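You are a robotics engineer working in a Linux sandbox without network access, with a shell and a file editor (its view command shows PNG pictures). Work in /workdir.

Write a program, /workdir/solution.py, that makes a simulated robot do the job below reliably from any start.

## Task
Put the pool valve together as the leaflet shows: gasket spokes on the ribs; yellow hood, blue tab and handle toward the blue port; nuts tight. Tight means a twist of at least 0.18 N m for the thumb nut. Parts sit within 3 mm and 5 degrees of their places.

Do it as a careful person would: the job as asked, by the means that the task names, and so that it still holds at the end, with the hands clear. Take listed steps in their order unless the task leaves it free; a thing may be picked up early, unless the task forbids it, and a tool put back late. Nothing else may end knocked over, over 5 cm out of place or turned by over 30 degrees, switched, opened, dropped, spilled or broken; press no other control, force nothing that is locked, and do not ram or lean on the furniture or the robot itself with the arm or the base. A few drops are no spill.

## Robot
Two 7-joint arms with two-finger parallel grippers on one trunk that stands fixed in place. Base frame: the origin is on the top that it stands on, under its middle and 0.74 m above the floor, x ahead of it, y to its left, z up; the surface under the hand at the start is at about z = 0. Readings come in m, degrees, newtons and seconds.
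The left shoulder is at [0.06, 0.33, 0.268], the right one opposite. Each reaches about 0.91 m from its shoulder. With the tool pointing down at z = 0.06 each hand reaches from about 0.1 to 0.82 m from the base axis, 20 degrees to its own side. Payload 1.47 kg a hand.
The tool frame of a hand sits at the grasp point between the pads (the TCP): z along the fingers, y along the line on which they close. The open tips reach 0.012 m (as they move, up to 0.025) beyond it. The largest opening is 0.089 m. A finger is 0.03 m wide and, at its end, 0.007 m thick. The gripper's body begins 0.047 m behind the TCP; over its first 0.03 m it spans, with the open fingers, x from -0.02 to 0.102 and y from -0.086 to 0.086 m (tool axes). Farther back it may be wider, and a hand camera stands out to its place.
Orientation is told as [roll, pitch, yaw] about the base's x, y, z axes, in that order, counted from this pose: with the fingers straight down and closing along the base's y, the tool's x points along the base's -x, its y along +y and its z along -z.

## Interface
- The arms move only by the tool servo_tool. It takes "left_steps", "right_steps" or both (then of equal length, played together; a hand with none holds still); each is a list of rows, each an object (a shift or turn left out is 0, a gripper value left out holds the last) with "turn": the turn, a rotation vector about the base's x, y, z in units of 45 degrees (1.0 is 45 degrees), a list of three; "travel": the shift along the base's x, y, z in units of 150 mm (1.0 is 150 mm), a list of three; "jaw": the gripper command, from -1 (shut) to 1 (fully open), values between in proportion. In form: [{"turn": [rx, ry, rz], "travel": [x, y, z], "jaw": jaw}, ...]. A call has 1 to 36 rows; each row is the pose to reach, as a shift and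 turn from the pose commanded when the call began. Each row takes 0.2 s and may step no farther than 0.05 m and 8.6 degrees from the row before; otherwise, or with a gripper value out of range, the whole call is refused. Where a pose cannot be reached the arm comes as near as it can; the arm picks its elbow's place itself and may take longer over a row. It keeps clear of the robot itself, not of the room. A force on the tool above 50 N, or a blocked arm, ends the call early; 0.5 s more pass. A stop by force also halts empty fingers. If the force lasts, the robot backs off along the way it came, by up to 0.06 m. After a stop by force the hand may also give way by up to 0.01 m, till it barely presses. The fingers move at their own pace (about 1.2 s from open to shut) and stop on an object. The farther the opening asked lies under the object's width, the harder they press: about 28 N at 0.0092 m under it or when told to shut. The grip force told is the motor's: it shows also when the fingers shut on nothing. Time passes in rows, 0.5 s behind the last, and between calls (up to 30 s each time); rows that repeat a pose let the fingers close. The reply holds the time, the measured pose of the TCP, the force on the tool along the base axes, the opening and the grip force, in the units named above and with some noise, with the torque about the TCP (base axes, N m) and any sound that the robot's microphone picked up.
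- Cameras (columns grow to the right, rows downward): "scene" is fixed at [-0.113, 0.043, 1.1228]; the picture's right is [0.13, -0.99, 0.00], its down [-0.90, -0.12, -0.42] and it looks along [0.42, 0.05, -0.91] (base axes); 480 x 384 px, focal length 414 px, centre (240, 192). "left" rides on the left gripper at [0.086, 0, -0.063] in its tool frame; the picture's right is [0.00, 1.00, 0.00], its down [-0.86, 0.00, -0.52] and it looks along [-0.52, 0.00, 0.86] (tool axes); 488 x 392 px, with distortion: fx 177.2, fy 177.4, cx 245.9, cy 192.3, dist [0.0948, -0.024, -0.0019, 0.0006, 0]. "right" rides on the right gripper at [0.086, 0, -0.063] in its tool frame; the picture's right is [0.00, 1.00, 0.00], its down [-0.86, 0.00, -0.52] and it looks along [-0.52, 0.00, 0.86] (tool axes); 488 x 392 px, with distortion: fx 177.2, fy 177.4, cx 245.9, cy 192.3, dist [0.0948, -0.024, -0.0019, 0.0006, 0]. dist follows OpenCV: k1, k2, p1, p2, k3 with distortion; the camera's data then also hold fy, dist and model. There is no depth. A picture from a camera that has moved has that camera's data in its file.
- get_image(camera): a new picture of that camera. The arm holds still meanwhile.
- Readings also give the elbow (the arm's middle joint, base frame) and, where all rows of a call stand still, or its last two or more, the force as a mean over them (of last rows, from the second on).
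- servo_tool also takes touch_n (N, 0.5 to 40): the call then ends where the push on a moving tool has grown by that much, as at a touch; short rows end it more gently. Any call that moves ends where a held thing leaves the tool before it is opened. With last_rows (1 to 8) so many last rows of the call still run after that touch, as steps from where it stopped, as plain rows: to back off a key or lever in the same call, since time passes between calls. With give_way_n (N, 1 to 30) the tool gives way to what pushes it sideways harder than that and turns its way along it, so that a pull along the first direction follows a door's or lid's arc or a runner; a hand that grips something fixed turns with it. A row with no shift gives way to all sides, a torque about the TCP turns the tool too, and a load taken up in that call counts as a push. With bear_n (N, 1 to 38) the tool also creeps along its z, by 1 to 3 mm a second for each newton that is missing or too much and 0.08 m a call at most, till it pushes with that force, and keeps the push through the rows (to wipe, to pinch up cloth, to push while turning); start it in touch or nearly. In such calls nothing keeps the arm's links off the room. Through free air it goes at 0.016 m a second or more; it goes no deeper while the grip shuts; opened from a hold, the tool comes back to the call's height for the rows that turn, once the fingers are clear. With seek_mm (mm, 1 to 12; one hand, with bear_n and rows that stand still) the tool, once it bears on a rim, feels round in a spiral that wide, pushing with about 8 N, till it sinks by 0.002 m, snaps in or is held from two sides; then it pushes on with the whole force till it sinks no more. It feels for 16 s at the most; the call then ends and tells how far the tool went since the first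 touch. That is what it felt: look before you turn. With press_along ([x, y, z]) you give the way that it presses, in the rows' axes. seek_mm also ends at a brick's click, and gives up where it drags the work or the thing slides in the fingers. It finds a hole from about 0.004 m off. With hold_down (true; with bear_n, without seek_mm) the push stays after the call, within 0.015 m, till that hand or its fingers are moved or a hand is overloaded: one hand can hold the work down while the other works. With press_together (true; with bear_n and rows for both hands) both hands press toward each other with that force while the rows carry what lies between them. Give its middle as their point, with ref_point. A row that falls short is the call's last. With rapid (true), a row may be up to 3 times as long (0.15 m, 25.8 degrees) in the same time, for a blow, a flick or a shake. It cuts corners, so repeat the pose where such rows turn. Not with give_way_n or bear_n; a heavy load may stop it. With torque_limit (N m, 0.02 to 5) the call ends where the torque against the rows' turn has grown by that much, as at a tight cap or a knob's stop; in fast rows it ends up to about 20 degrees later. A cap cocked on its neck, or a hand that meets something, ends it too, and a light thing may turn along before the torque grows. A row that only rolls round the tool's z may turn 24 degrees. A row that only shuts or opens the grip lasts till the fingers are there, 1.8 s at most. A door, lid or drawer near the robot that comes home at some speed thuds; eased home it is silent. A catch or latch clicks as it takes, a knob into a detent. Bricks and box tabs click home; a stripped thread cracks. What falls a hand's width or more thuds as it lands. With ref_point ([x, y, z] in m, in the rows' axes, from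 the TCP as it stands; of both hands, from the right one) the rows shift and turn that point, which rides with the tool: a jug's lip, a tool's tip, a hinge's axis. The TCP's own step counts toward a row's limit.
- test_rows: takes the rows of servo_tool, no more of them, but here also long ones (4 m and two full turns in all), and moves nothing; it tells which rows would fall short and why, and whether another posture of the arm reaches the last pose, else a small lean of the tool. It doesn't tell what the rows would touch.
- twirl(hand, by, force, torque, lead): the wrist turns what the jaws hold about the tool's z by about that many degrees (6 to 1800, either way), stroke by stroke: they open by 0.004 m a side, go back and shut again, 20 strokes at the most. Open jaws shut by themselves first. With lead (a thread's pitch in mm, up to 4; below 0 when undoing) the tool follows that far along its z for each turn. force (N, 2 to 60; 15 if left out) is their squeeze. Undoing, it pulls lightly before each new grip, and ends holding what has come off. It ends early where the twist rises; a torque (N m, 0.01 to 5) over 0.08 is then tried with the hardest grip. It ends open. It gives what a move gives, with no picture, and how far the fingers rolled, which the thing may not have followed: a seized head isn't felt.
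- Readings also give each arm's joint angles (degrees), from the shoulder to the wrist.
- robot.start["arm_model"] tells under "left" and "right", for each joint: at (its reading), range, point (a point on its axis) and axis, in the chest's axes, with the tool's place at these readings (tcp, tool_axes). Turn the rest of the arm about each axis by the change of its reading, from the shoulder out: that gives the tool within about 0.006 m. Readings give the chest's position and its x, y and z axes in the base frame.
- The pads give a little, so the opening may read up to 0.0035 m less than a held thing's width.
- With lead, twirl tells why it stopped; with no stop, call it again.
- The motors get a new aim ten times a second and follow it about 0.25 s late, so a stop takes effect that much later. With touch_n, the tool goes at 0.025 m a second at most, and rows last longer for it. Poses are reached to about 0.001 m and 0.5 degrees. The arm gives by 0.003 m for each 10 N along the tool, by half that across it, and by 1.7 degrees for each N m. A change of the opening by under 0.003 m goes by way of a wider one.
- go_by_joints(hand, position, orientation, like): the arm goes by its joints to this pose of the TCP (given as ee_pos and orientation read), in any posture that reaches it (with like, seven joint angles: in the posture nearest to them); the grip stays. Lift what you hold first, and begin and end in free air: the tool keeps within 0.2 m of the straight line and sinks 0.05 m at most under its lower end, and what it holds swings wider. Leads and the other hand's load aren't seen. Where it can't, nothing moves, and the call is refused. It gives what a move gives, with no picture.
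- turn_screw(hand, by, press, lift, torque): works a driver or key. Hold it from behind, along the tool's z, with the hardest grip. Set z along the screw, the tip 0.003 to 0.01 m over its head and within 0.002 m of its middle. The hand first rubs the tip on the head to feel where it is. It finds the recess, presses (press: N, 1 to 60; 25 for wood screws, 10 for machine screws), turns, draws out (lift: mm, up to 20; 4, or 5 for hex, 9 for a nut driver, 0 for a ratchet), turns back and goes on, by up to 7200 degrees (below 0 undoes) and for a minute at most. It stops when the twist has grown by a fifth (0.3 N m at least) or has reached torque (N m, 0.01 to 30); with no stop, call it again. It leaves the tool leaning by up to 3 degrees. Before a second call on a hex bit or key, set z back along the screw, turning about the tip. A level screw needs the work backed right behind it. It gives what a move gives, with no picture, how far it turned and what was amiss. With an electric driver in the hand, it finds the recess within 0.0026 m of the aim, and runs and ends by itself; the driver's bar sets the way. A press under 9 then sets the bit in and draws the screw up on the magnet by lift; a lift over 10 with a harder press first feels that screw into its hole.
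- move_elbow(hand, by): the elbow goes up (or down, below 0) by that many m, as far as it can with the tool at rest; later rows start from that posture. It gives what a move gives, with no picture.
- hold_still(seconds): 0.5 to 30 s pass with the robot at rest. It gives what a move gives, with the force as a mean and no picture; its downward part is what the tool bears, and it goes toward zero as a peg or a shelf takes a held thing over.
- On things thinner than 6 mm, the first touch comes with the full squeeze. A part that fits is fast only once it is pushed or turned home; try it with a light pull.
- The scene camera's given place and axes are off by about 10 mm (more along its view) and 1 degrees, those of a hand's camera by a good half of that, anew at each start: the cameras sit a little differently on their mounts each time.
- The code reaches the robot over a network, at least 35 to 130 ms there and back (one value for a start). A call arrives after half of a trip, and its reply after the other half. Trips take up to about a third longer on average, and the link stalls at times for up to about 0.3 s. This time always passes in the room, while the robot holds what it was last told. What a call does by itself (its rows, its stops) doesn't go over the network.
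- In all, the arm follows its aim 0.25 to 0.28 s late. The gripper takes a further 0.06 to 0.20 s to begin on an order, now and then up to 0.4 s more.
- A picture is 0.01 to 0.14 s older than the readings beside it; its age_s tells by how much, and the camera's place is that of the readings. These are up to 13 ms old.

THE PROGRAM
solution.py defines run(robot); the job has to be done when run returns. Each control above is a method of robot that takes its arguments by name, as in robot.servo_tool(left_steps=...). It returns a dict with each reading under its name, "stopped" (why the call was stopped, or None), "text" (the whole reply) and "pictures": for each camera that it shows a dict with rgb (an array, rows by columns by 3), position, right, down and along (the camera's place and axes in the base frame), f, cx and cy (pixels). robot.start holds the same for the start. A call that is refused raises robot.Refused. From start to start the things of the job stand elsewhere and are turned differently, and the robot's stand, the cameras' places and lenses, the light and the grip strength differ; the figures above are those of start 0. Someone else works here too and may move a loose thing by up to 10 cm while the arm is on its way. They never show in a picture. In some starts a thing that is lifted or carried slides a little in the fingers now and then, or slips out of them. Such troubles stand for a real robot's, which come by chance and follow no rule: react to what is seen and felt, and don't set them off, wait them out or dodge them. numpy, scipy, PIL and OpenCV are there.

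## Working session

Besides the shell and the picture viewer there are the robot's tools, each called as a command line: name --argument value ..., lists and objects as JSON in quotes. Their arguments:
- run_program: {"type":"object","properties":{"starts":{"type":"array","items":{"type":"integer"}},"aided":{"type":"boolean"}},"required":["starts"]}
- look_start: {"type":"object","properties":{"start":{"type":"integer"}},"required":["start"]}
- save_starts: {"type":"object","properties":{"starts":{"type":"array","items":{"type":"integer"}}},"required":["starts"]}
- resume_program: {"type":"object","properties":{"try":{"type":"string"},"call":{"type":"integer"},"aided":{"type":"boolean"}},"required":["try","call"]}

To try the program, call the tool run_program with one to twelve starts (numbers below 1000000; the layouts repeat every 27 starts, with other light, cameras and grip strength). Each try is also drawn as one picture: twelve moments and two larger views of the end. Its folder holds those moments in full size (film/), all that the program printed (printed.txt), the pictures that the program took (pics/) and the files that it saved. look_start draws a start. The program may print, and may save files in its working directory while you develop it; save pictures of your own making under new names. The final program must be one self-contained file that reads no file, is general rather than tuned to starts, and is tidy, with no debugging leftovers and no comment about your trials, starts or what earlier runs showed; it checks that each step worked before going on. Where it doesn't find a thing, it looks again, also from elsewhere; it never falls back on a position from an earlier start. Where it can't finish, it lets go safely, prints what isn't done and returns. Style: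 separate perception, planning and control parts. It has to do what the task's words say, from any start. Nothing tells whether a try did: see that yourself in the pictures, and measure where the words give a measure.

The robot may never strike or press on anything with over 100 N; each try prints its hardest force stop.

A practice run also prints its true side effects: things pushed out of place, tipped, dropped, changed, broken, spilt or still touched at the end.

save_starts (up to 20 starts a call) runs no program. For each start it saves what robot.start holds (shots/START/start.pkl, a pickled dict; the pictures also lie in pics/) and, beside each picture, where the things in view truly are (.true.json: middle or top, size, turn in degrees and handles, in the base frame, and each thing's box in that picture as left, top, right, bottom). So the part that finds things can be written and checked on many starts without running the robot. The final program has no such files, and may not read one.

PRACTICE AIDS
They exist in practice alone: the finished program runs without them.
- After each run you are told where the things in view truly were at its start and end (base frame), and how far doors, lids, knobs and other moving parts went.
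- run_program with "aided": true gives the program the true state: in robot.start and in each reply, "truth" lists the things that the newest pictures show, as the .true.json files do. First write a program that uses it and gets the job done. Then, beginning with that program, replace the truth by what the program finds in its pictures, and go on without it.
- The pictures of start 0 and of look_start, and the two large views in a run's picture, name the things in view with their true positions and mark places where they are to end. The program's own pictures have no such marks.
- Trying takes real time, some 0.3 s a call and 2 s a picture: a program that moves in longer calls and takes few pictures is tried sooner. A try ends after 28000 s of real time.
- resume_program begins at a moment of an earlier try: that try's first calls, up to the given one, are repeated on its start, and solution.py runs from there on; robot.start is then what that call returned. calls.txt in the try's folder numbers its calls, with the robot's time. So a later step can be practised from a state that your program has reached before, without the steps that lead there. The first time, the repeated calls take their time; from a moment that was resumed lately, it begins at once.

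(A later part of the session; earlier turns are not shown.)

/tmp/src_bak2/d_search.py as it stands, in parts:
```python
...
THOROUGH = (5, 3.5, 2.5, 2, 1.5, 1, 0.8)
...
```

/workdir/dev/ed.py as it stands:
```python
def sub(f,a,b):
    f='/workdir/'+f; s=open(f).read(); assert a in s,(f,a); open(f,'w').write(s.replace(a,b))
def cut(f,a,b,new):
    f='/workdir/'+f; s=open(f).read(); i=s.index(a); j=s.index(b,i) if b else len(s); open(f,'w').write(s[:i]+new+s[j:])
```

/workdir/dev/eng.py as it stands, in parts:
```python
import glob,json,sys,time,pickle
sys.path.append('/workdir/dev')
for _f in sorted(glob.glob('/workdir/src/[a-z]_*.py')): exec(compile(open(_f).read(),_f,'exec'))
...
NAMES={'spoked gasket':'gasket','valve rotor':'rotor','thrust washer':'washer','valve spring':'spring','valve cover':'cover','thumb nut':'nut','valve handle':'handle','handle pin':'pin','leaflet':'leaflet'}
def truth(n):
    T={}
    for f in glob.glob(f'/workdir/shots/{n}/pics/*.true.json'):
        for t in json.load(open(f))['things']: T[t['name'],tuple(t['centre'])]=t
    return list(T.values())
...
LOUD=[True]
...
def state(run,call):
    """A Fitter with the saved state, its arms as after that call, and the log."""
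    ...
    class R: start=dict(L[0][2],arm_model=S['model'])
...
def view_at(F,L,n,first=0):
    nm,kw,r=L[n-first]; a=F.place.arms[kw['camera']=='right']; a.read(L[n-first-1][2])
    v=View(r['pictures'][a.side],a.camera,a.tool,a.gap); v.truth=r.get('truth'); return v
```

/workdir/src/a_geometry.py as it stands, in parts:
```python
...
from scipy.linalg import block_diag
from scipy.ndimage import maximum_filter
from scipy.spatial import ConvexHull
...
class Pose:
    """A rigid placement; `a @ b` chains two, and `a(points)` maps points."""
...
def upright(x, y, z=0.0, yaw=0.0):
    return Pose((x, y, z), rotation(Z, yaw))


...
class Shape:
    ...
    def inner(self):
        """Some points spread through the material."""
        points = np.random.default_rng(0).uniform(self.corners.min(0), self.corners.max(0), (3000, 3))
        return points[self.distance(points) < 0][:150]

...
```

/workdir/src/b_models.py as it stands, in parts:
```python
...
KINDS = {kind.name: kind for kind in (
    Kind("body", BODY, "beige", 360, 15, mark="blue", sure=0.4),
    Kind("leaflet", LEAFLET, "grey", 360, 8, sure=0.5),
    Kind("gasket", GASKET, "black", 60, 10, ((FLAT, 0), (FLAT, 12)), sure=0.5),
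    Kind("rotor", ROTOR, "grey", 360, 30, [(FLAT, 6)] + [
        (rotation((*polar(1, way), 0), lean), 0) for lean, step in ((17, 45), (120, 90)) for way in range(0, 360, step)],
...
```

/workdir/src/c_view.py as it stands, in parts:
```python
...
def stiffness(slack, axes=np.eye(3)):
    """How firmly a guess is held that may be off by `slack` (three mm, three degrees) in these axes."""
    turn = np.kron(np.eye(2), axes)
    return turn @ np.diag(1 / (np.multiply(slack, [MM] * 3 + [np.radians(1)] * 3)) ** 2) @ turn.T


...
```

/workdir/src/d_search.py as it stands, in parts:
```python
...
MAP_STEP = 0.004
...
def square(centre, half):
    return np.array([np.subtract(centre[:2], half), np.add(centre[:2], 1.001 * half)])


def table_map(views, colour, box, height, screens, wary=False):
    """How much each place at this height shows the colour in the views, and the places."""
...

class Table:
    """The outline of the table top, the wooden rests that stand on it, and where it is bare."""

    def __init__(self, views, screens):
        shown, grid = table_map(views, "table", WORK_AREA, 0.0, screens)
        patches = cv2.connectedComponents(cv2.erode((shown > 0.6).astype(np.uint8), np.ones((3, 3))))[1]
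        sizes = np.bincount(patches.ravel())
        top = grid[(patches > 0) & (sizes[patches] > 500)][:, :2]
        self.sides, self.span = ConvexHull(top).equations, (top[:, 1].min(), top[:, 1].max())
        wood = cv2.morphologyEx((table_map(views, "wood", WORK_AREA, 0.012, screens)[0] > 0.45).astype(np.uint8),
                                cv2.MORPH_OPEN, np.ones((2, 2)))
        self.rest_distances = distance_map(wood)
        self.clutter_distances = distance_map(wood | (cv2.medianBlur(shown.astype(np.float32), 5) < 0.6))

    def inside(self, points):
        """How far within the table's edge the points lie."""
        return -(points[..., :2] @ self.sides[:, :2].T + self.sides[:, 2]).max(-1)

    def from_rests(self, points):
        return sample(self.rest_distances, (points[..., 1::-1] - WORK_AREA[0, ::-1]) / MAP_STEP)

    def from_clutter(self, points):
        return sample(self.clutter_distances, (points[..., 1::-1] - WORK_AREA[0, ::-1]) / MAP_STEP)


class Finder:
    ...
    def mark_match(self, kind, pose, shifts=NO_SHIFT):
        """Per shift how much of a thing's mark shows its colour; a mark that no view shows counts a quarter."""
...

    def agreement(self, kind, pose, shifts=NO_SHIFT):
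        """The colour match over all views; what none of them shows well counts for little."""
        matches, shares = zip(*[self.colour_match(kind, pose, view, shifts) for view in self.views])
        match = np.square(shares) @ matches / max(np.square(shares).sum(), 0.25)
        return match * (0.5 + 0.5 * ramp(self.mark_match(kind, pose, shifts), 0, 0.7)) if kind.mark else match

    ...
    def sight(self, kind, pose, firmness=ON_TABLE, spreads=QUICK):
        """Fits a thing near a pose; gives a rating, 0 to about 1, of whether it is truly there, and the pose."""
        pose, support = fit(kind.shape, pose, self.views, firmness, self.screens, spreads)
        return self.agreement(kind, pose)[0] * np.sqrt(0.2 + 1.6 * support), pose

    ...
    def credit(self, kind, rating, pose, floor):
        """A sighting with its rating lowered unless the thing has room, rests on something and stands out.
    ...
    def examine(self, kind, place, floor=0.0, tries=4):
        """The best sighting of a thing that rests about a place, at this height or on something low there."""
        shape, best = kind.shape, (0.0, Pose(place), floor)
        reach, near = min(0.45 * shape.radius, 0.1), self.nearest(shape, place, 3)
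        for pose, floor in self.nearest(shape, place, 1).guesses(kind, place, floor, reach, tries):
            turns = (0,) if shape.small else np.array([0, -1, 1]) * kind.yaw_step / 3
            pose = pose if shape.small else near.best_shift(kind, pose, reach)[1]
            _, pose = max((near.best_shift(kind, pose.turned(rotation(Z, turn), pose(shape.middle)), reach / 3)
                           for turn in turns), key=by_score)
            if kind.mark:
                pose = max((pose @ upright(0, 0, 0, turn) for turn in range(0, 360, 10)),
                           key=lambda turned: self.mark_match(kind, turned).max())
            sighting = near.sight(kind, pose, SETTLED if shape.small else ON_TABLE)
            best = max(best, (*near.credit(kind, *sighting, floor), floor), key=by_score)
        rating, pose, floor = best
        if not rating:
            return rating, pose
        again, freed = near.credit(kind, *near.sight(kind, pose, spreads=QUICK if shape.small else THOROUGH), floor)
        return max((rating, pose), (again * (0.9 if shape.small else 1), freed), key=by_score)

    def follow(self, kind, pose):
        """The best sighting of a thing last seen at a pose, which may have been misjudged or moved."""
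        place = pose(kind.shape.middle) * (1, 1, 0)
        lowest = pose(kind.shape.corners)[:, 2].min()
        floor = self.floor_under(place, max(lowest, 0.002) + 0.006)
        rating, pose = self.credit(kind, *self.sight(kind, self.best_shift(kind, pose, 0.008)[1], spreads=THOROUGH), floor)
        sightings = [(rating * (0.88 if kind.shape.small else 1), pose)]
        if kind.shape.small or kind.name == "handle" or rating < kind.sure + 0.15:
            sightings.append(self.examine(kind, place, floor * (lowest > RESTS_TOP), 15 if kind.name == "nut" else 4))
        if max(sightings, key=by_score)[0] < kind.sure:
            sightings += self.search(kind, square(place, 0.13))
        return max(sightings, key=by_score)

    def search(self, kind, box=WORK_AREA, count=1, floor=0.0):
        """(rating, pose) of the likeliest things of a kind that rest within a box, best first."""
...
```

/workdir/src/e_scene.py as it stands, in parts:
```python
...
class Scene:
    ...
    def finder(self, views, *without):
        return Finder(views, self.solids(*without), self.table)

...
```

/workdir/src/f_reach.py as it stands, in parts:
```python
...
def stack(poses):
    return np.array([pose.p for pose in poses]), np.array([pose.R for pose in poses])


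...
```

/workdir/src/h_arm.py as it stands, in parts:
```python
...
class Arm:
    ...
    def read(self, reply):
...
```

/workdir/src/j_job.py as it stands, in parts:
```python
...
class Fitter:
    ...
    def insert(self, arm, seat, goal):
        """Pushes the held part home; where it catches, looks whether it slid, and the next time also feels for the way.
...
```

```bash
cd /workdir && cat > /tmp/e2.py <<'E'
import sys; sys.path.insert(0,'/workdir/dev')
from ed import *
sub('src/a_geometry.py','from scipy.ndimage import maximum_filter','from scipy.ndimage import gaussian_filter, map_coordinates, maximum_filter')
sub('src/d_search.py','''class Table:
''','''def best_fillings(shape, shown, origin):
    """Poses at which a shape lies on what a volume shows most, best first; they are climbed to from random ones."""
    random, points = np.random.default_rng(0), shape.inner[:80] - shape.middle
    surround = gaussian_filter(shown, 0.6 * shape.radius / MAP_STEP, mode="constant")
    places = origin + random.uniform(0, shown.shape, (20000, 3)) * MAP_STEP
    turns = Rotation.from_quat(random.normal(size=(20000, 4))).as_matrix()

    def merits(relief, places, turns):
        spots = (places[:, None] + points @ turns.transpose(0, 2, 1) - origin) / MAP_STEP
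        return map_coordinates(relief, spots.T, order=1, cval=-0.3).mean(0)

    for blur, count in ((3, 400), (2, 300), (1.2, 200), (0.6, 100), (0.3, 60)):
        relief = gaussian_filter(shown, blur) - 0.8 * surround
        order = np.argsort(-merits(relief, places, turns))[:count]
        places, turns = places[order], turns[order]
        best = merits(relief, places, turns)
        for _ in range(40):
            steps = random.normal(size=(count, 6)) * random.uniform(0.2, 2, (count, 1)) * blur * MAP_STEP
            moved, turned = places + steps[:, :3], Rotation.from_rotvec(2 * steps[:, 3:] / shape.radius).as_matrix() @ turns
            merit = merits(relief, moved, turned)
            better = merit > best
            places[better], turns[better], best[better] = moved[better], turned[better], merit[better]
    return [Pose(places[i] - turns[i] @ shape.middle, turns[i]) for i in np.argsort(-best)]


class Table:
''')
sub('src/d_search.py','''    def follow(self, kind, pose):''','''    def fallen(self, kind, box):
        """The best sighting of a large thing that may lie at any angle against or on the others within a box."""
        shape, tried, sightings = kind.shape, [], []
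        shown = np.stack([table_map(self.views, kind.colour, box, height, self.screens)[0] for height in np.arange(0, 0.2, MAP_STEP)], -1)
        for pose in best_fillings(shape, shown, np.r_[box[0], 0]):
            stance = np.r_[pose(shape.middle) / 0.06, pose.R[:, 2]]
            if len(tried) < 5 and not any(np.allclose(stance, other, atol=0.2) for other in tried):
                tried.append(stance)
                for _ in range(2):
                    pose = self.marked(kind, pose)
                    rating, pose = self.sight(kind, pose, stiffness((15, 15, 15, 20, 20, 20)), THOROUGH)
                sightings.append(self.credit(kind, rating, pose, 0.0))
        return max(sightings, key=by_score)

    def follow(self, kind, pose):''')
sub('src/d_search.py','''            if kind.mark:
                pose = max((pose @ upright(0, 0, 0, turn) for turn in range(0, 360, 10)),
                           key=lambda turned: self.mark_match(kind, turned).max())
            sighting = near.sight(kind, pose, ''','''            sighting = near.sight(kind, self.marked(kind, pose), ''')
sub('src/d_search.py','''    def agreement(self''','''    def marked(self, kind, pose):
        """A pose, spun so that the thing's mark, if it has one, lies on its colour."""
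        spins = [pose @ upright(0, 0, 0, turn) for turn in range(0, 360, 10)]
        return max(spins, key=lambda spun: self.mark_match(kind, spun).max()) if kind.mark else pose

    def agreement(self''')
E
python3 /tmp/e2.py; cat > dev/t90.py <<'E'
# replay the finds of large parts: t90.py RUN...
from eng import *
import re
LOUD[0]=False
def cases(run):
    d=glob.glob(f'/workdir/runs/{run}*/')[0]; N=open(d+'notes.txt').read().split('\n'); st=None; pics=[]; k=0
    for l in N:
        w=l.split()
        if 'STEP' in w: st=int(w[-1])
        if len(w)>2 and w[1]=='picture': pics.append(int(w[2]))
        if 'SETBACK' in w and ('slipped' in w or 'purpose' in w): k=0
        if len(w)>2 and w[1]=='find' and w[2] in KINDS and not KINDS[w[2]].shape.small and st is not None:
            k+=1
            if k<=MAXK: yield st,w[2],np.array([float(x) for x in re.search(r'\[(.*?)\]',l)[1].split()]),pics[-2:],l
MAXK=2
if __name__=='__main__':
  for run in sys.argv[1:]:
    for st,name,place,pics,l in cases(run):
        F,L=state(run,st); sc=F.scene; sc.things=[t for t in sc.things if t.kind.name!=name]
        V=[view_at(F,L,n) for n in pics]; T=[t for v in V for t in (v.truth['things'] if isinstance(v.truth,dict) else v.truth) if NAMES.get(t['name'])==name]
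        t0=time.time(); r0,p0=max(sc.finder(V).search(KINDS[name],square(place,0.2)),key=by_score,default=(0,Pose())); t1=time.time()
        r,p=sc.finder(V).fallen(KINDS[name],square(place,0.24))
        e=lambda p:'%5.1f t%3.0f'%(1e3*np.linalg.norm(p(KINDS[name].shape.middle)-T[-1]['centre']),p.tilt) if T else 'unseen'
        print(run,name,pics,'true t',T[-1]['tilt'] if T else None,'| old %.2f %s | new %.2f %s'%(r0,e(p0),r,e(p)),'%.1f s %.1f s'%(t1-t0,time.time()-t1),flush=True)
E
cd dev; export OPENBLAS_NUM_THREADS=1; (python3 t90.py 032_start128 033_start139 033_start140 033_start141 033_start142 033_start143 033_start144 > /tmp/a.txt 2>&1 &  python3 t90.py 033_start145 033_start146 033_start147 033_start148 033_start149 033_start150 > /tmp/b.txt 2>&1; wait); cat /tmp/a.txt /tmp/b.txt
```

```text
032_start128 gasket [58, 61] true t 30 | old 0.00 189.2 t  0 | new 0.57 279.1 t 20 0.4 s 2.3 s
032_start128 gasket [64, 67] true t 30 | old 0.13 109.3 t  5 | new 0.53 275.2 t156 0.4 s 2.3 s
033_start139 rotor [90, 93] true t 120 | old 0.66   1.1 t120 | new 0.36 299.7 t 41 1.6 s 2.3 s
033_start139 rotor [100, 103] true t 120 | old 0.55   1.1 t119 | new 0.40   6.4 t111 2.1 s 2.3 s
033_start140 rotor [88, 93] true t 16 | old 0.86   0.4 t 16 | new 0.86   0.5 t 16 1.2 s 2.1 s
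033_start140 cover [232, 235] true t 0 | old 0.91   1.5 t  0 | new 0.91   1.5 t  0 0.3 s 2.7 s
033_start141 cover [157, 160] true t 0 | old 0.91   0.7 t  0 | new 0.91   0.7 t  0 0.3 s 2.4 s
033_start142 rotor [97, 100] true t 16 | old 0.96   1.1 t 16 | new 0.64  10.4 t  7 1.4 s 2.2 s
033_start143 rotor [85, 88] true t 121 | old 0.37 225.6 t110 | new 0.35 294.6 t 70 7.0 s 2.3 s
033_start143 rotor [94, 97] true t 121 | old 0.58   1.4 t121 | new 0.58   1.5 t121 6.9 s 2.5 s
033_start144 gasket [63, 66] true t 180 | old 0.79   0.4 t  0 | new 0.78   0.4 t180 0.3 s 2.0 s
033_start145 cover [158, 163] true t 180 | old 0.29  13.7 t  1 | new 0.32  65.8 t126 0.3 s 2.3 s
033_start145 cover [172, 175] true t 180 | old 0.00 469.3 t  0 | new 0.27 153.5 t 49 0.0 s 2.3 s
033_start146 rotor [90, 93] true t 16 | old 0.83   2.3 t 17 | new 0.40 360.6 t 79 1.5 s 2.3 s
033_start146 cover [205, 208] true t 0 | old 1.00   1.4 t  0 | new 1.00   1.4 t  0 0.3 s 2.4 s
033_start147 cover [180, 183] true t 24 | old 0.31  40.1 t  7 | new 0.90   1.1 t 24 0.3 s 2.5 s
033_start147 cover [196, 199] true t 24 | old 0.32  36.5 t  6 | new 0.31  40.2 t147 0.3 s 2.4 s
033_start148 rotor [85, 88] true t 119 | old 0.71   1.0 t119 | new 0.76   1.0 t119 1.7 s 2.4 s
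033_start148 rotor [91, 94] true t 119 | old 0.87   0.7 t119 | new 0.87   0.7 t119 1.0 s 2.2 s
033_start149 rotor [90, 93] true t 120 | old 0.57   1.6 t121 | new 0.38 397.9 t 93 4.2 s 2.5 s
033_start149 rotor [104, 107] true t 120 | old 0.23  39.3 t124 | new 0.48   0.5 t121 1.8 s 2.3 s
033_start150 cover [163, 166] true t 25 | old 0.37  36.9 t  8 | new 0.93   0.8 t 25 0.4 s 2.7 s
033_start150 cover [177, 180] true t 25 | old 0.29  39.5 t  5 | new 0.24  48.2 t126 0.4 s 2.5 s
```

```bash
cd /workdir && ls src dev && wc -l src/*.py && cat src/d_search.py
```

```text
dev:
bodies.json
build.py
devtail.py
e1.py
e2.py
e3.py
e4.py
e5.py
e6.py
ed.py
eng.py
guardb.pkl
kin.py
m2.pkl
mont.py
old
probe1.py
probe2.py
replay.py
show.sh
t1.py
t10.py
t11.py
t12.py
t13.py
t14.py
t15.py
t16.py
t17.py
t18.py
t19.py
t2.py
t20.py
t21.py
t22.py
t23.py
t24.py
t25.py
t26.py
t27.py
t28.py
t29.py
t3.py
t30.py
t31.py
t32.py
t33.py
t34.py
t35.py
t36.py
t37.py
t38.py
t4.py
t40.py
t41.py
t42.py
t43.py
t44.py
t45.py
t46.py
t47.py
t48.py
t49.py
t5.py
t50.py
t51.py
t52.py
t53.py
t54.py
t55.py
t56.py
t57.py
t58.py
t59.py
t6.py
t60.py
t61.py
t62.py
t63.py
t64.py
t7.py
t70.py
t71.py
t72.py
t73.py
t74.py
t75.py
t76.py
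t77.py
t78.py
t79.py
t8.py
t80.py
t81.py
t82.py
t83.py
t84.py
t85.py
t86.py
t87.py
t88.py
t89.py
t9.py
t90.py
x1.py
x_drop.py
x_faults.py
x_guard.py
xlib.py

src:
a_geometry.py
b_models.py
c_view.py
d_search.py
e_scene.py
f_reach.py
g_plan.py
h_arm.py
i_workplace.py
j_job.py
   221 src/a_geometry.py
   127 src/b_models.py
   211 src/c_view.py
   279 src/d_search.py
   178 src/e_scene.py
   215 src/f_reach.py
   360 src/g_plan.py
   136 src/h_arm.py
   209 src/i_workplace.py
   352 src/j_job.py
  2288 total

# ======================================================================================
# Perception: finding things by their colours
# ======================================================================================

PROBES = np.array([polar(np.sqrt((i + 0.5) / 500), 137.508 * i) for i in range(500)])
NO_SHIFT = np.zeros((1, 3))
ON_TABLE = stiffness((15, 15, 4, 5, 5, 25))
SETTLED = stiffness((8, 8, 0.7, 1, 1, 12))
MAP_STEP = 0.004
PALE = ("white", "grey", "steel", "beige")
CONFUSED_WITH = {"steel": (*PALE, "black"), "chrome": (*PALE, "black"), "shiny": PALE, "white": PALE}


def shade(kind, height):
    """The colour that tells a thing from its ground; up on the black cover only the pin's shine does."""
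    return kind.colour if kind.name != "pin" else "shiny" if height > 0.085 else "chrome"


def square(centre, half):
    return np.array([np.subtract(centre[:2], half), np.add(centre[:2], 1.001 * half)])


def table_map(views, colour, box, height, screens, wary=False):
    """How much each place at this height shows the colour in the views, and the places."""
    grid = table_grid(box, MAP_STEP, height)
    coarse = grid[1::3, 1::3]
    points = coarse.reshape(-1, 3)
    total, weights = np.zeros(grid.shape[:2]), np.full(grid.shape[:2], 1e-3)
    for view in views:
        seen = view.sees(points, screens, wary) / np.linalg.norm(points - view.eye.p, axis=1) ** 3
        weight = cv2.erode(cv2.resize(seen.reshape(coarse.shape[:2]), grid.shape[1::-1],
                                      interpolation=cv2.INTER_NEAREST), np.ones((3, 3)))
        total, weights = total + weight * sample(view.likeness(colour), view.project(grid)), weights + weight
    return total / weights, grid


def distance_map(marked):
    return (cv2.distanceTransform(1 - marked.astype(np.uint8), cv2.DIST_L2, 3) * MAP_STEP).astype(np.float32)


def best_fillings(shape, shown, origin):
    """Poses at which a shape lies on what a volume shows most, best first; they are climbed to from random ones."""
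    random, points = np.random.default_rng(0), shape.inner[:80] - shape.middle
    surround = gaussian_filter(shown, 0.6 * shape.radius / MAP_STEP, mode="constant")
    places = origin + random.uniform(0, shown.shape, (20000, 3)) * MAP_STEP
    turns = Rotation.from_quat(random.normal(size=(20000, 4))).as_matrix()

    def merits(relief, places, turns):
        spots = (places[:, None] + points @ turns.transpose(0, 2, 1) - origin) / MAP_STEP
        return map_coordinates(relief, spots.T, order=1, cval=-0.3).mean(0)

    for blur, count in ((3, 400), (2, 300), (1.2, 200), (0.6, 100), (0.3, 60)):
        relief = gaussian_filter(shown, blur) - 0.8 * surround
        order = np.argsort(-merits(relief, places, turns))[:count]
        places, turns = places[order], turns[order]
        best = merits(relief, places, turns)
        for _ in range(40):
            steps = random.normal(size=(count, 6)) * random.uniform(0.2, 2, (count, 1)) * blur * MAP_STEP
            moved, turned = places + steps[:, :3], Rotation.from_rotvec(2 * steps[:, 3:] / shape.radius).as_matrix() @ turns
            merit = merits(relief, moved, turned)
            better = merit > best
            places[better], turns[better], best[better] = moved[better], turned[better], merit[better]
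    return [Pose(places[i] - turns[i] @ shape.middle, turns[i]) for i in np.argsort(-best)]


class Table:
    """The outline of the table top, the wooden rests that stand on it, and where it is bare."""

    def __init__(self, views, screens):
        shown, grid = table_map(views, "table", WORK_AREA, 0.0, screens)
        patches = cv2.connectedComponents(cv2.erode((shown > 0.6).astype(np.uint8), np.ones((3, 3))))[1]
        sizes = np.bincount(patches.ravel())
        top = grid[(patches > 0) & (sizes[patches] > 500)][:, :2]
        self.sides, self.span = ConvexHull(top).equations, (top[:, 1].min(), top[:, 1].max())
        wood = cv2.morphologyEx((table_map(views, "wood", WORK_AREA, 0.012, screens)[0] > 0.45).astype(np.uint8),
                                cv2.MORPH_OPEN, np.ones((2, 2)))
        self.rest_distances = distance_map(wood)
        self.clutter_distances = distance_map(wood | (cv2.medianBlur(shown.astype(np.float32), 5) < 0.6))

    def inside(self, points):
        """How far within the table's edge the points lie."""
        return -(points[..., :2] @ self.sides[:, :2].T + self.sides[:, 2]).max(-1)

    def from_rests(self, points):
        return sample(self.rest_distances, (points[..., 1::-1] - WORK_AREA[0, ::-1]) / MAP_STEP)

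    def from_clutter(self, points):
        return sample(self.clutter_distances, (points[..., 1::-1] - WORK_AREA[0, ::-1]) / MAP_STEP)


class Finder:
    """Looks for things in some views, among the (shape, pose) screens that are known already."""

    def __init__(self, views, screens, table):
        self.views, self.screens, self.table = views, screens, table

    def nearest(self, shape, place, count):
        """A finder with only the views that show most of a place, from nearest."""
        points = place + 0.7 * shape.radius * np.c_[PROBES[::25], np.zeros(20)] + (0, 0, 0.01)
        merits = [view.sees(points, self.screens).mean() ** 2 / np.linalg.norm(view.eye.p - place) for view in self.views]
        return Finder([self.views[i] for i in np.argsort(merits)[::-1][:count]], self.screens, self.table)

    def blobs(self, kind, box, floor):
        """Places where the kind's colour stands out in a patch of about its size, plainest first."""
        size = min(kind.shape.radius, 0.12) / MAP_STEP
        height = floor + min(kind.resting_poses[0](kind.shape.middle)[2], 0.03 if kind.shape.radius > 0.03 else 0.01)
        screens = [(shape, at) for shape, at in self.screens if kind.colour != "white" or shape not in (GASKET, COVER)]
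        shown, grid = table_map(self.views, shade(kind, height), box, height, screens, wary=not floor)
        shown *= self.table.inside(grid) > 0.03
        relief = cv2.GaussianBlur(shown, (0, 0), 0.4 * size) - 0.9 * cv2.GaussianBlur(shown, (0, 0), 1.0 * size)
        peaks = np.argwhere((relief == maximum_filter(relief, int(size) + 1)) & (relief > 0.03))
        return [grid[tuple(at)] * (1, 1, 0) for at in sorted(peaks, key=lambda at: -relief[tuple(at)])]

    def colour_match(self, kind, pose, view, shifts):
        """Per shift of a thing how well its area agrees with its colour's, and how much of it is in sight."""
        shape, eye, centre = kind.shape, view.eye.p, pose(kind.shape.middle)
        across = unit(np.cross(centre - eye, (0.31, 0.53, 0.19)))
        probes = centre + 1.25 * shape.radius * PROBES @ [across, unit(np.cross(centre - eye, across))]
        rays = probes - eye
        reach, solid = shape.cast(pose.inv(eye), rays @ pose.R)
        ground = eye + eye[2] / np.maximum(-rays[:, 2:], 1e-3) * rays
        points = np.where(solid[:, None] < 0, ground, eye + np.minimum(reach, 9)[:, None] * rays)
        seen = view.sees(points, self.screens) & ((self.table.inside(ground) > 0) | (solid >= 0) & (not shape.small))
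        colours = np.array([s.colour for s in shape.solids] + ["none"])[solid]
        own = colours == kind.colour
        pixels, moves = view.project(probes), view.project(centre + shifts) - view.project(centre)

        def shown(group):
            likeness = view.likeness(shade(kind, centre[2]))
            return sample(likeness, pixels[seen & group] + moves[:, None]).sum(1), (seen & group).sum()

        (inside, area), (outside, around) = shown(own), shown(solid < 0)
        match = inside / (area + 0.5 * outside + 1) * (1 - outside / (around + 10))
        return match, area / max(own.sum(), 1)

    def mark_match(self, kind, pose, shifts=NO_SHIFT):
        """Per shift how much of a thing's mark shows its colour; a mark that no view shows counts a quarter."""
        corners = next(solid.corners for solid in kind.shape.solids if solid.colour == kind.mark)
        found, count = 0.25, 1.0
        for view in self.views:
            eye = pose.inv(view.eye.p)
            rays = (2 * corners + corners.mean(0)) / 3 - eye
            reach, solid = kind.shape.cast(eye, rays)
            on_mark = np.array([s.colour == kind.mark for s in kind.shape.solids] + [False])[solid]
            points = pose(eye + reach[on_mark, None] * rays[on_mark])
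            points = points[view.sees(points, self.screens)]
            found = found + 8 * sample(view.likeness(kind.mark), view.project(points + shifts[:, None])).sum(1) / len(rays)
            count += 8 * len(points) / len(rays)
        return found / count

    def marked(self, kind, pose):
        """A pose, spun so that the thing's mark, if it has one, lies on its colour."""
        spins = [pose @ upright(0, 0, 0, turn) for turn in range(0, 360, 10)]
        return max(spins, key=lambda spun: self.mark_match(kind, spun).max()) if kind.mark else pose

    def agreement(self, kind, pose, shifts=NO_SHIFT):
        """The colour match over all views; what none of them shows well counts for little."""
        matches, shares = zip(*[self.colour_match(kind, pose, view, shifts) for view in self.views])
        match = np.square(shares) @ matches / max(np.square(shares).sum(), 0.25)
        return match * (0.5 + 0.5 * ramp(self.mark_match(kind, pose, shifts), 0, 0.7)) if kind.mark else match

    def best_shift(self, kind, pose, reach):
        shifts = table_grid(square((0, 0), reach), reach / 4).reshape(-1, 3)
        match = self.agreement(kind, pose, shifts)
        return match.max(), pose.shifted(shifts[match.argmax()])

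    def sight(self, kind, pose, firmness=ON_TABLE, spreads=QUICK):
        """Fits a thing near a pose; gives a rating, 0 to about 1, of whether it is truly there, and the pose."""
        pose, support = fit(kind.shape, pose, self.views, firmness, self.screens, spreads)
        return self.agreement(kind, pose)[0] * np.sqrt(0.2 + 1.6 * support), pose

    def standing_out(self, kind, pose):
        """The share of a thing that its best view shows against a ground that is not of like colour."""
        alike = CONFUSED_WITH.get(shade(kind, pose(kind.shape.middle)[2]), ())
        confusing = np.array([False] + [shape.solids[0].colour in alike for shape, _ in self.screens])
        shares = []
        for eye in (view.eye.p for view in self.views if alike):
            rays = pose(kind.shape.inner[::5]) - eye
            reaches = [shape.cast(at.inv(eye), rays @ at.R, -2 * MM - 0.03 * shape.radius)[0] for shape, at in self.screens]
            shares.append(1 - confusing[np.argmin([np.full(len(rays), 9.0)] + reaches, axis=0)].mean())
        return max(shares, default=1.0)

    def credit(self, kind, rating, pose, floor):
        """A sighting with its rating lowered unless the thing has room, rests on something and stands out.

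        Up on the valve, plain edges make up for a ground of like colour.
        """
        inner = pose(kind.shape.inner)
        if any((shape.distance(at.inv(inner)) < -1.5 * MM).mean() > 0.08 for shape, at in self.screens):
            return 0.0, pose
        by_edges = ramp(rating, 0.62, 0.85) if floor > RESTS_TOP else 0.0
        factor = 0.35 + 0.65 * max(ramp(self.standing_out(kind, pose), 0.1, 0.6), by_edges)
        if kind.shape.small:
            lowest = pose(kind.shape.corners)[:, 2].min() - floor
            afloat = min(abs(lowest - support) for support in ([0] if floor else kind.supports))
            factor *= (1 - 0.3 * ramp(afloat, 2 * MM, 6 * MM)) * ramp(lowest, -0.015, -0.004)
        if kind.name in ("nut", "spring"):
            factor *= 1 if pose.tilt < 30 else 0.85 if pose.tilt < 70 else 0.99 if kind.name == "nut" else 0.95
        return rating * factor, pose

    def floor_under(self, place, below):
        """The height of what a small thing at this place would rest on, if that is lower than `below`."""
        eye, rays = place * (1, 1, 0) + 3 * Z, np.c_[0.012 * PROBES[::20], np.full(25, -3.0)]
        tops = np.array([3 * (1 - shape.cast(at.inv(eye), rays @ at.R)[0]) for shape, at in self.screens if not shape.small])
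        return np.max(tops, where=tops < below, initial=0.0)

    def guesses(self, kind, place, floor, reach, count):
        """For each way of resting about a place so many (pose, floor) that cover the thing's colour best."""
        floors, poses = {floor}, kind.resting_poses
        if kind.shape.small:
            floors = {self.floor_under(place, floor + RESTS_TOP)} | (floors if floor < RESTS_TOP else set())
            poses = [pose.shifted(pose(kind.shape.inner).mean(0) * (-0.6, -0.6, 0)) for pose in poses]
        tried = sorted(((*self.best_shift(kind, pose.shifted(place + floor * Z), reach), floor)
                        for floor in floors for pose in poses), key=by_score, reverse=True)
        stances = {}
        for match, pose, floor in tried:
            stance = np.r_[pose.R[:, 2], pose.p[2] / 0.03, pose.R[:, 0] * (kind.period == 360 and not kind.mark) / 5]
            alike = stances.setdefault((round(pose.tilt), floor), [])
            if match > max(0.15, 0.7 * tried[0][0]) and len(alike) < count and not any(np.allclose(stance, s, atol=0.1) for s in alike):
                alike.append(stance)
                yield pose, floor

    def examine(self, kind, place, floor=0.0, tries=4):
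        """The best sighting of a thing that rests about a place, at this height or on something low there."""
        shape, best = kind.shape, (0.0, Pose(place), floor)
        reach, near = min(0.45 * shape.radius, 0.1), self.nearest(shape, place, 3)
        for pose, floor in self.nearest(shape, place, 1).guesses(kind, place, floor, reach, tries):
            turns = (0,) if shape.small else np.array([0, -1, 1]) * kind.yaw_step / 3
            pose = pose if shape.small else near.best_shift(kind, pose, reach)[1]
            _, pose = max((near.best_shift(kind, pose.turned(rotation(Z, turn), pose(shape.middle)), reach / 3)
                           for turn in turns), key=by_score)
            sighting = near.sight(kind, self.marked(kind, pose), SETTLED if shape.small else ON_TABLE)
            best = max(best, (*near.credit(kind, *sighting, floor), floor), key=by_score)
        rating, pose, floor = best
        if not rating:
            return rating, pose
        again, freed = near.credit(kind, *near.sight(kind, pose, spreads=QUICK if shape.small else THOROUGH), floor)
        return max((rating, pose), (again * (0.9 if shape.small else 1), freed), key=by_score)

    def fallen(self, kind, box):
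        """The best sighting of a large thing that may lie at any angle against or on the others within a box."""
        shape, tried, sightings = kind.shape, [], []
        shown = np.stack([table_map(self.views, kind.colour, box, height, self.screens)[0] for height in np.arange(0, 0.2, MAP_STEP)], -1)
        for pose in best_fillings(shape, shown, np.r_[box[0], 0]):
            stance = np.r_[pose(shape.middle) / 0.06, pose.R[:, 2]]
            if len(tried) < 5 and not any(np.allclose(stance, other, atol=0.2) for other in tried):
                tried.append(stance)
                for _ in range(2):
                    pose = self.marked(kind, pose)
                    rating, pose = self.sight(kind, pose, stiffness((15, 15, 15, 20, 20, 20)), THOROUGH)
                sightings.append(self.credit(kind, rating, pose, 0.0))
        return max(sightings, key=by_score)

    def follow(self, kind, pose):
        """The best sighting of a thing last seen at a pose, which may have been misjudged or moved."""
        place = pose(kind.shape.middle) * (1, 1, 0)
        lowest = pose(kind.shape.corners)[:, 2].min()
        floor = self.floor_under(place, max(lowest, 0.002) + 0.006)
        rating, pose = self.credit(kind, *self.sight(kind, self.best_shift(kind, pose, 0.008)[1], spreads=THOROUGH), floor)
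        sightings = [(rating * (0.88 if kind.shape.small else 1), pose)]
        if kind.shape.small or kind.name == "handle" or rating < kind.sure + 0.15:
            sightings.append(self.examine(kind, place, floor * (lowest > RESTS_TOP), 15 if kind.name == "nut" else 4))
        if max(sightings, key=by_score)[0] < kind.sure:
            sightings += self.search(kind, square(place, 0.13))
        return max(sightings, key=by_score)

    def search(self, kind, box=WORK_AREA, count=1, floor=0.0):
        """(rating, pose) of the likeliest things of a kind that rest within a box, best first."""
        sightings = []
        for place in self.blobs(kind, box, floor)[:count + 5]:
            if sum(rating > kind.sure for rating, _ in sightings) < count:
                sightings.append(self.examine(kind, place, floor))
        distinct = []
        for rating, pose in sorted(sightings, key=by_score, reverse=True):
            middle = pose(kind.shape.middle)
            if all(np.linalg.norm(middle - other(kind.shape.middle)) > kind.shape.radius for _, other in distinct):
                distinct.append((rating, pose))
        return distinct
```

```bash
cd /workdir && cat src/e_scene.py && cat dev/t90.py && cat dev/build.py
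```

```text
# ======================================================================================
# Perception: what is where
# ======================================================================================

STOCK = {"leaflet": 1, "body": 1, "cover": 1, "rotor": 1, "gasket": 1, "handle": 1, "nut": 4, "washer": 1, "spring": 1, "pin": 1}
LOOK_ALIKES = (("leaflet",), ("body",), ("cover",), ("rotor",), ("gasket",), ("handle",), ("nut",), ("washer", "spring", "pin"))
FAINT = 0.3
VALVE_FLOORS = (0.058, 0.085)


class Thing:
    """A thing at its last known pose, with the near views that show it there.

    `misses` lists the tool poses at which the fingers failed to take it, `doubts` counts the signs
    that it is not held as supposed, and `returns` how often it was put down again for that.
    """

    def __init__(self, kind, pose):
        self.kind, self.pose, self.views, self.misses = kind, kind.canonical(pose), [], []
        self.placed, self.astray, self.doubts, self.returns = False, False, 0, 0

    @property
    def corners(self):
        return self.pose(self.kind.shape.corners)

    @property
    def middle(self):
        return self.pose(self.kind.shape.middle)


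class Scene:
    """The things found so far, each where it was last seen."""

    def __init__(self, shoulders):
        self.fixtures = [(POLE, Pose())] + [(ARM_BASE, upright(*shoulder[:2])) for shoulder in shoulders]
        self.things, self.mistakes, self.walls, self.table = [], [], [], None

    def all(self, name):
        return [thing for thing in self.things if thing.kind.name == name]

    def one(self, name):
        return self.all(name)[0]

    def missing(self, names=STOCK):
        return [name for name in names if len(self.all(name)) < STOCK[name]]

    def loose(self, name=None):
        return [thing for thing in self.things if not thing.placed and thing.kind.name not in ("body", "leaflet")
                and name in (None, thing.kind.name)]

    def riders(self, thing):
        """The small loose things that lie on top of a large one."""
        def rides(other):
            around = other.middle + other.kind.shape.radius * np.c_[PROBES[::10], np.zeros(50)] * 0.7
            below = np.vstack([around - depth * Z for depth in (0.004, 0.008, 0.012, 0.016)])
            higher = thing.pose.inv(other.middle)[2] > 0.006 and thing.pose.tilt < 45
            return higher and thing.kind.shape.distance(thing.pose.inv(below)).min() < 0

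        return [other for other in self.loose() if other.kind.shape.small and not thing.kind.shape.small and rides(other)]

    def over_valve(self, place, margin=0.0):
        return any(np.linalg.norm((place - body.pose.p)[:2]) < 0.09 + margin for body in self.all("body"))

    def solids(self, *without):
        return self.fixtures + [(thing.kind.shape, thing.pose) for thing in self.things if thing not in without]

    def fence_in(self):
        """Sets bounds at the table's two ends, beyond which other furniture may stand."""
        low, high = self.table.span
        self.walls = [(WALL, upright(0, high)), (WALL, upright(0, low, yaw=180))]

    def finder(self, views, *without):
        return Finder(views, self.solids(*without), self.table)

    def take_stock(self, views, names=STOCK, box=WORK_AREA):
        """Adds those of the missing things that the views show."""
        for group in LOOK_ALIKES:
            sightings = [(rating, Thing(KINDS[name], pose)) for name in self.missing(names) if name in group
                         for rating, pose in self.finder(views).search(KINDS[name], box, STOCK[name] - len(self.all(name)))]
            for rating, thing in sorted(sightings, key=by_score, reverse=True):
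                taken = any(np.linalg.norm(thing.middle - other.middle) < 0.02 for other in self.things
                            if other.kind.name in group)
                if rating > FAINT and not taken and self.missing([thing.kind.name]):
                    note("stock", thing.kind.name, round(rating, 2), thing.pose)
                    self.things.append(thing)

    def trust(self, kind, pose):
        """Less than 1 where such a thing was supposed before and then not found, and 0 where one is fitted or cannot be."""
        middle = pose(kind.shape.middle)
        fitted = any(thing.placed and np.linalg.norm(middle - thing.middle) < 0.025 for thing in self.all(kind.name))
        if fitted or any(np.linalg.norm((middle - at.p)[:2]) < 0.09 for _, at in self.fixtures):
            return 0.0
        return 0.8 ** sum(wrong is kind and np.linalg.norm(middle - at) < 0.015 for wrong, at in self.mistakes)

    def sightings(self, views, kind, place):
        """(rating, pose) of things of a kind round a place, on the table or, if the place is up there, on the valve."""
        found = self.finder(views).search(kind, square(place, 0.2)) if views else []
        if views and self.over_valve(place, 0.04) and place[2] > RESTS_TOP:
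            box = square(self.one("body").pose.p, 0.1)
            found += [(rating * ramp(rating, 0.3, 0.65), pose) for floor in VALVE_FLOORS
                      for rating, pose in self.finder(views).search(kind, box, 1, floor) if self.over_valve(pose(kind.shape.middle))]
        return [(rating * self.trust(kind, pose), pose) for rating, pose in found]

    def track(self, thing, *views):
        """Finds a thing anew with further near views; gives the rating.

        If the newest view alone shows it better elsewhere, it was moved after the others were taken.
        """
        kind, eye = thing.kind, views[-1].eye.p
        thing.views = thing.views[-2:] + list(views)
        rating, pose = self.finder(thing.views, thing).follow(kind, thing.pose)
        for fresh in (list(views), [views[-1]]):
            if rating < kind.sure + 0.1 and len(fresh) < len(thing.views):
                newer, moved = self.finder(fresh, thing).follow(kind, thing.pose)
                aside = np.cross(moved(kind.shape.middle) - thing.middle, unit(thing.middle - eye))
                if newer > rating + 0.1 and np.linalg.norm(aside) > 0.008:
                    rating, pose, thing.views = newer, moved, fresh
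        note("  track", kind.name, rating, pose, len(thing.views))
        if rating > FAINT:
            thing.pose = kind.canonical(pose)
        return rating

    def refit_held(self, thing, pinch, views, way):
        """Places anew a thing that the first view's hand holds at its point `pinch`; gives the share of edges found.

        It may have slid or swung, and the cover may have spun. One view tells a small thing's distance
        poorly, so its shift is taken to lie mostly along `way`.
        """
        shape, pivot, closing = thing.kind.shape, thing.pose(pinch), views[0].tool.R[:, 1]
        across = unit(np.cross(closing, way))
        axes = np.c_[across, closing, np.cross(across, closing)]

        def best(guesses, slack):
            return max((fit(shape, guess, views, stiffness(slack, axes), self.solids(thing), THOROUGH) for guess in guesses),
                       key=itemgetter(1))

        snug = (0.5, 0.3, 2, 0.7, 0.3 if shape is PIN else 2, 0.7)
        pose, support = best([thing.pose], snug)
        slid, firmer = best([thing.pose.shifted(-slide * MM * Z).turned(rotation(closing, swing), pivot)
                             for slide, swing in ((0, 0), (5, 0), (10, 0), (2, -10), (2, 10))], (4, 0.3, 4, 1, 8, 1))
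        note("  before", thing.kind.name, thing.pose)
        note("  regard", thing.kind.name, pose, support)
        note("   loose", thing.kind.name, slid, firmer)
        pose = slid if firmer > 1.2 * support else pose
        if shape is COVER:
            spun, spun_support = best([pose @ upright(0, 0, 0, turn) for turn in range(-12, 13, 2)], snug)
            note("    spun", thing.kind.name, spun, spun_support)
            pose, firmer = (spun, spun_support) if spun.apart(pose)[1] > 2 else (pose, firmer)
        if shape.small and len(views) == 1:
            sight = unit(pose(shape.middle) - views[0].eye.p)
            weighted = (sight @ axes * (16, 16, 1)) @ axes.T
            pose = pose.shifted(sight * np.clip(weighted @ (pivot - pose(pinch)) / (weighted @ sight), -3 * MM, 3 * MM))
        note("   final", thing.kind.name, pose)
        thing.pose = pose
        return max(support, firmer)

    def forget(self, thing):
        self.things.remove(thing)
        self.mistakes.append((thing.kind, thing.middle))

    def refit_leaflet(self, views):
        """Places the leaflet anew, erring toward the work; its panels look alike, so its whole length is scanned."""
        leaflet = self.one("leaflet")
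        finder, pose = self.finder(views, leaflet), upright(*leaflet.pose.p[:2], 0, leaflet.pose.yaw)
        pose = max((pose @ Pose(along * X) for along in np.linspace(-0.2, 0.2, 27)),
                   key=lambda slid: finder.agreement(leaflet.kind, slid)[0])
        near = finder.nearest(LEAFLET, pose.p, 6)
        guess = near.best_shift(leaflet.kind, pose, 0.02)[1]
        pose = near.sight(leaflet.kind, guess, stiffness((15, 15, 0.1, 0.05, 0.05, 5)), (6, 4, 2.5, 1.5))[1]
        leaflet.pose = pose.shifted(-0.004 * pose.R[:, 1])

    def calibrate(self, views):
        """Fits the valve body and the cameras' mounts together; gives the share of edges found."""
        body, cameras = self.one("body"), list({id(view.camera): view.camera for view in views}.values())
        body.pose, support = fit(BODY, upright(*body.pose.p[:2], 0, body.pose.yaw), views,
                                 stiffness((10, 10, 0.02, 0.01, 0.01, 5)), self.solids(body), FROM_AFAR, cameras)
        return support
# replay the finds of large parts: t90.py RUN...
from eng import *
import re
LOUD[0]=False
def cases(run):
    d=glob.glob(f'/workdir/runs/{run}*/')[0]; N=open(d+'notes.txt').read().split('\n'); st=None; pics=[]; k=0
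    for l in N:
        w=l.split()
        if 'STEP' in w: st=int(w[-1])
        if len(w)>2 and w[1]=='picture': pics.append(int(w[2]))
        if 'SETBACK' in w and ('slipped' in w or 'purpose' in w): k=0
        if len(w)>2 and w[1]=='find' and w[2] in KINDS and not KINDS[w[2]].shape.small and st is not None:
            k+=1
            if k<=MAXK: yield st,w[2],np.array([float(x) for x in re.search(r'\[(.*?)\]',l)[1].split()]),pics[-2:],l
MAXK=2
if __name__=='__main__':
  for run in sys.argv[1:]:
    for st,name,place,pics,l in cases(run):
        F,L=state(run,st); sc=F.scene; sc.things=[t for t in sc.things if t.kind.name!=name]
        V=[view_at(F,L,n) for n in pics]; T=[t for v in V for t in (v.truth['things'] if isinstance(v.truth,dict) else v.truth) if NAMES.get(t['name'])==name]
        t0=time.time(); r0,p0=max(sc.finder(V).search(KINDS[name],square(place,0.2)),key=by_score,default=(0,Pose())); t1=time.time()
        r,p=sc.finder(V).fallen(KINDS[name],square(place,0.24))
        e=lambda p:'%5.1f t%3.0f'%(1e3*np.linalg.norm(p(KINDS[name].shape.middle)-T[-1]['centre']),p.tilt) if T else 'unseen'
        print(run,name,pics,'true t',T[-1]['tilt'] if T else None,'| old %.2f %s | new %.2f %s'%(r0,e(p0),r,e(p)),'%.1f s %.1f s'%(t1-t0,time.time()-t1),flush=True)
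import glob,sys,re
src=''.join(open(f).read()+'\n' for f in sorted(glob.glob('/workdir/src/[a-z]_*.py')))
if 'final' in sys.argv:
    import ast
    lines=src.split('\n'); drop=set()
    for n in ast.walk(ast.parse(src)):
        if isinstance(n,ast.Expr) and isinstance(n.value,ast.Call) and getattr(n.value.func,'id','')=='note': drop|=set(range(n.lineno-1,n.end_lineno))
    src='\n'.join(l for i,l in enumerate(lines) if i not in drop).rstrip()+'\n'
else:
    for extra in sys.argv[1:]:
        if extra.startswith('resume='):
            run,call=extra[7:].split(':'); src+='RESUME=%r\n'%glob.glob(f'/workdir/runs/{run}*/state_{call}.pkl')[0]
        elif extra=='noscrew': src+='SKIP_SCREW=True\n'
        elif extra.startswith('cap='): src+='CAP=%s\n'%extra[4:]
        elif extra.startswith('stop='): src+='STOP_AT=%s\n'%extra[5:]
        else: src+=open(extra).read()
    src+=open('/workdir/dev/devtail.py').read()
compile(src,'solution.py','exec'); open('/workdir/solution.py','w').write(src); print(len(src.split('\n')),'lines')
```

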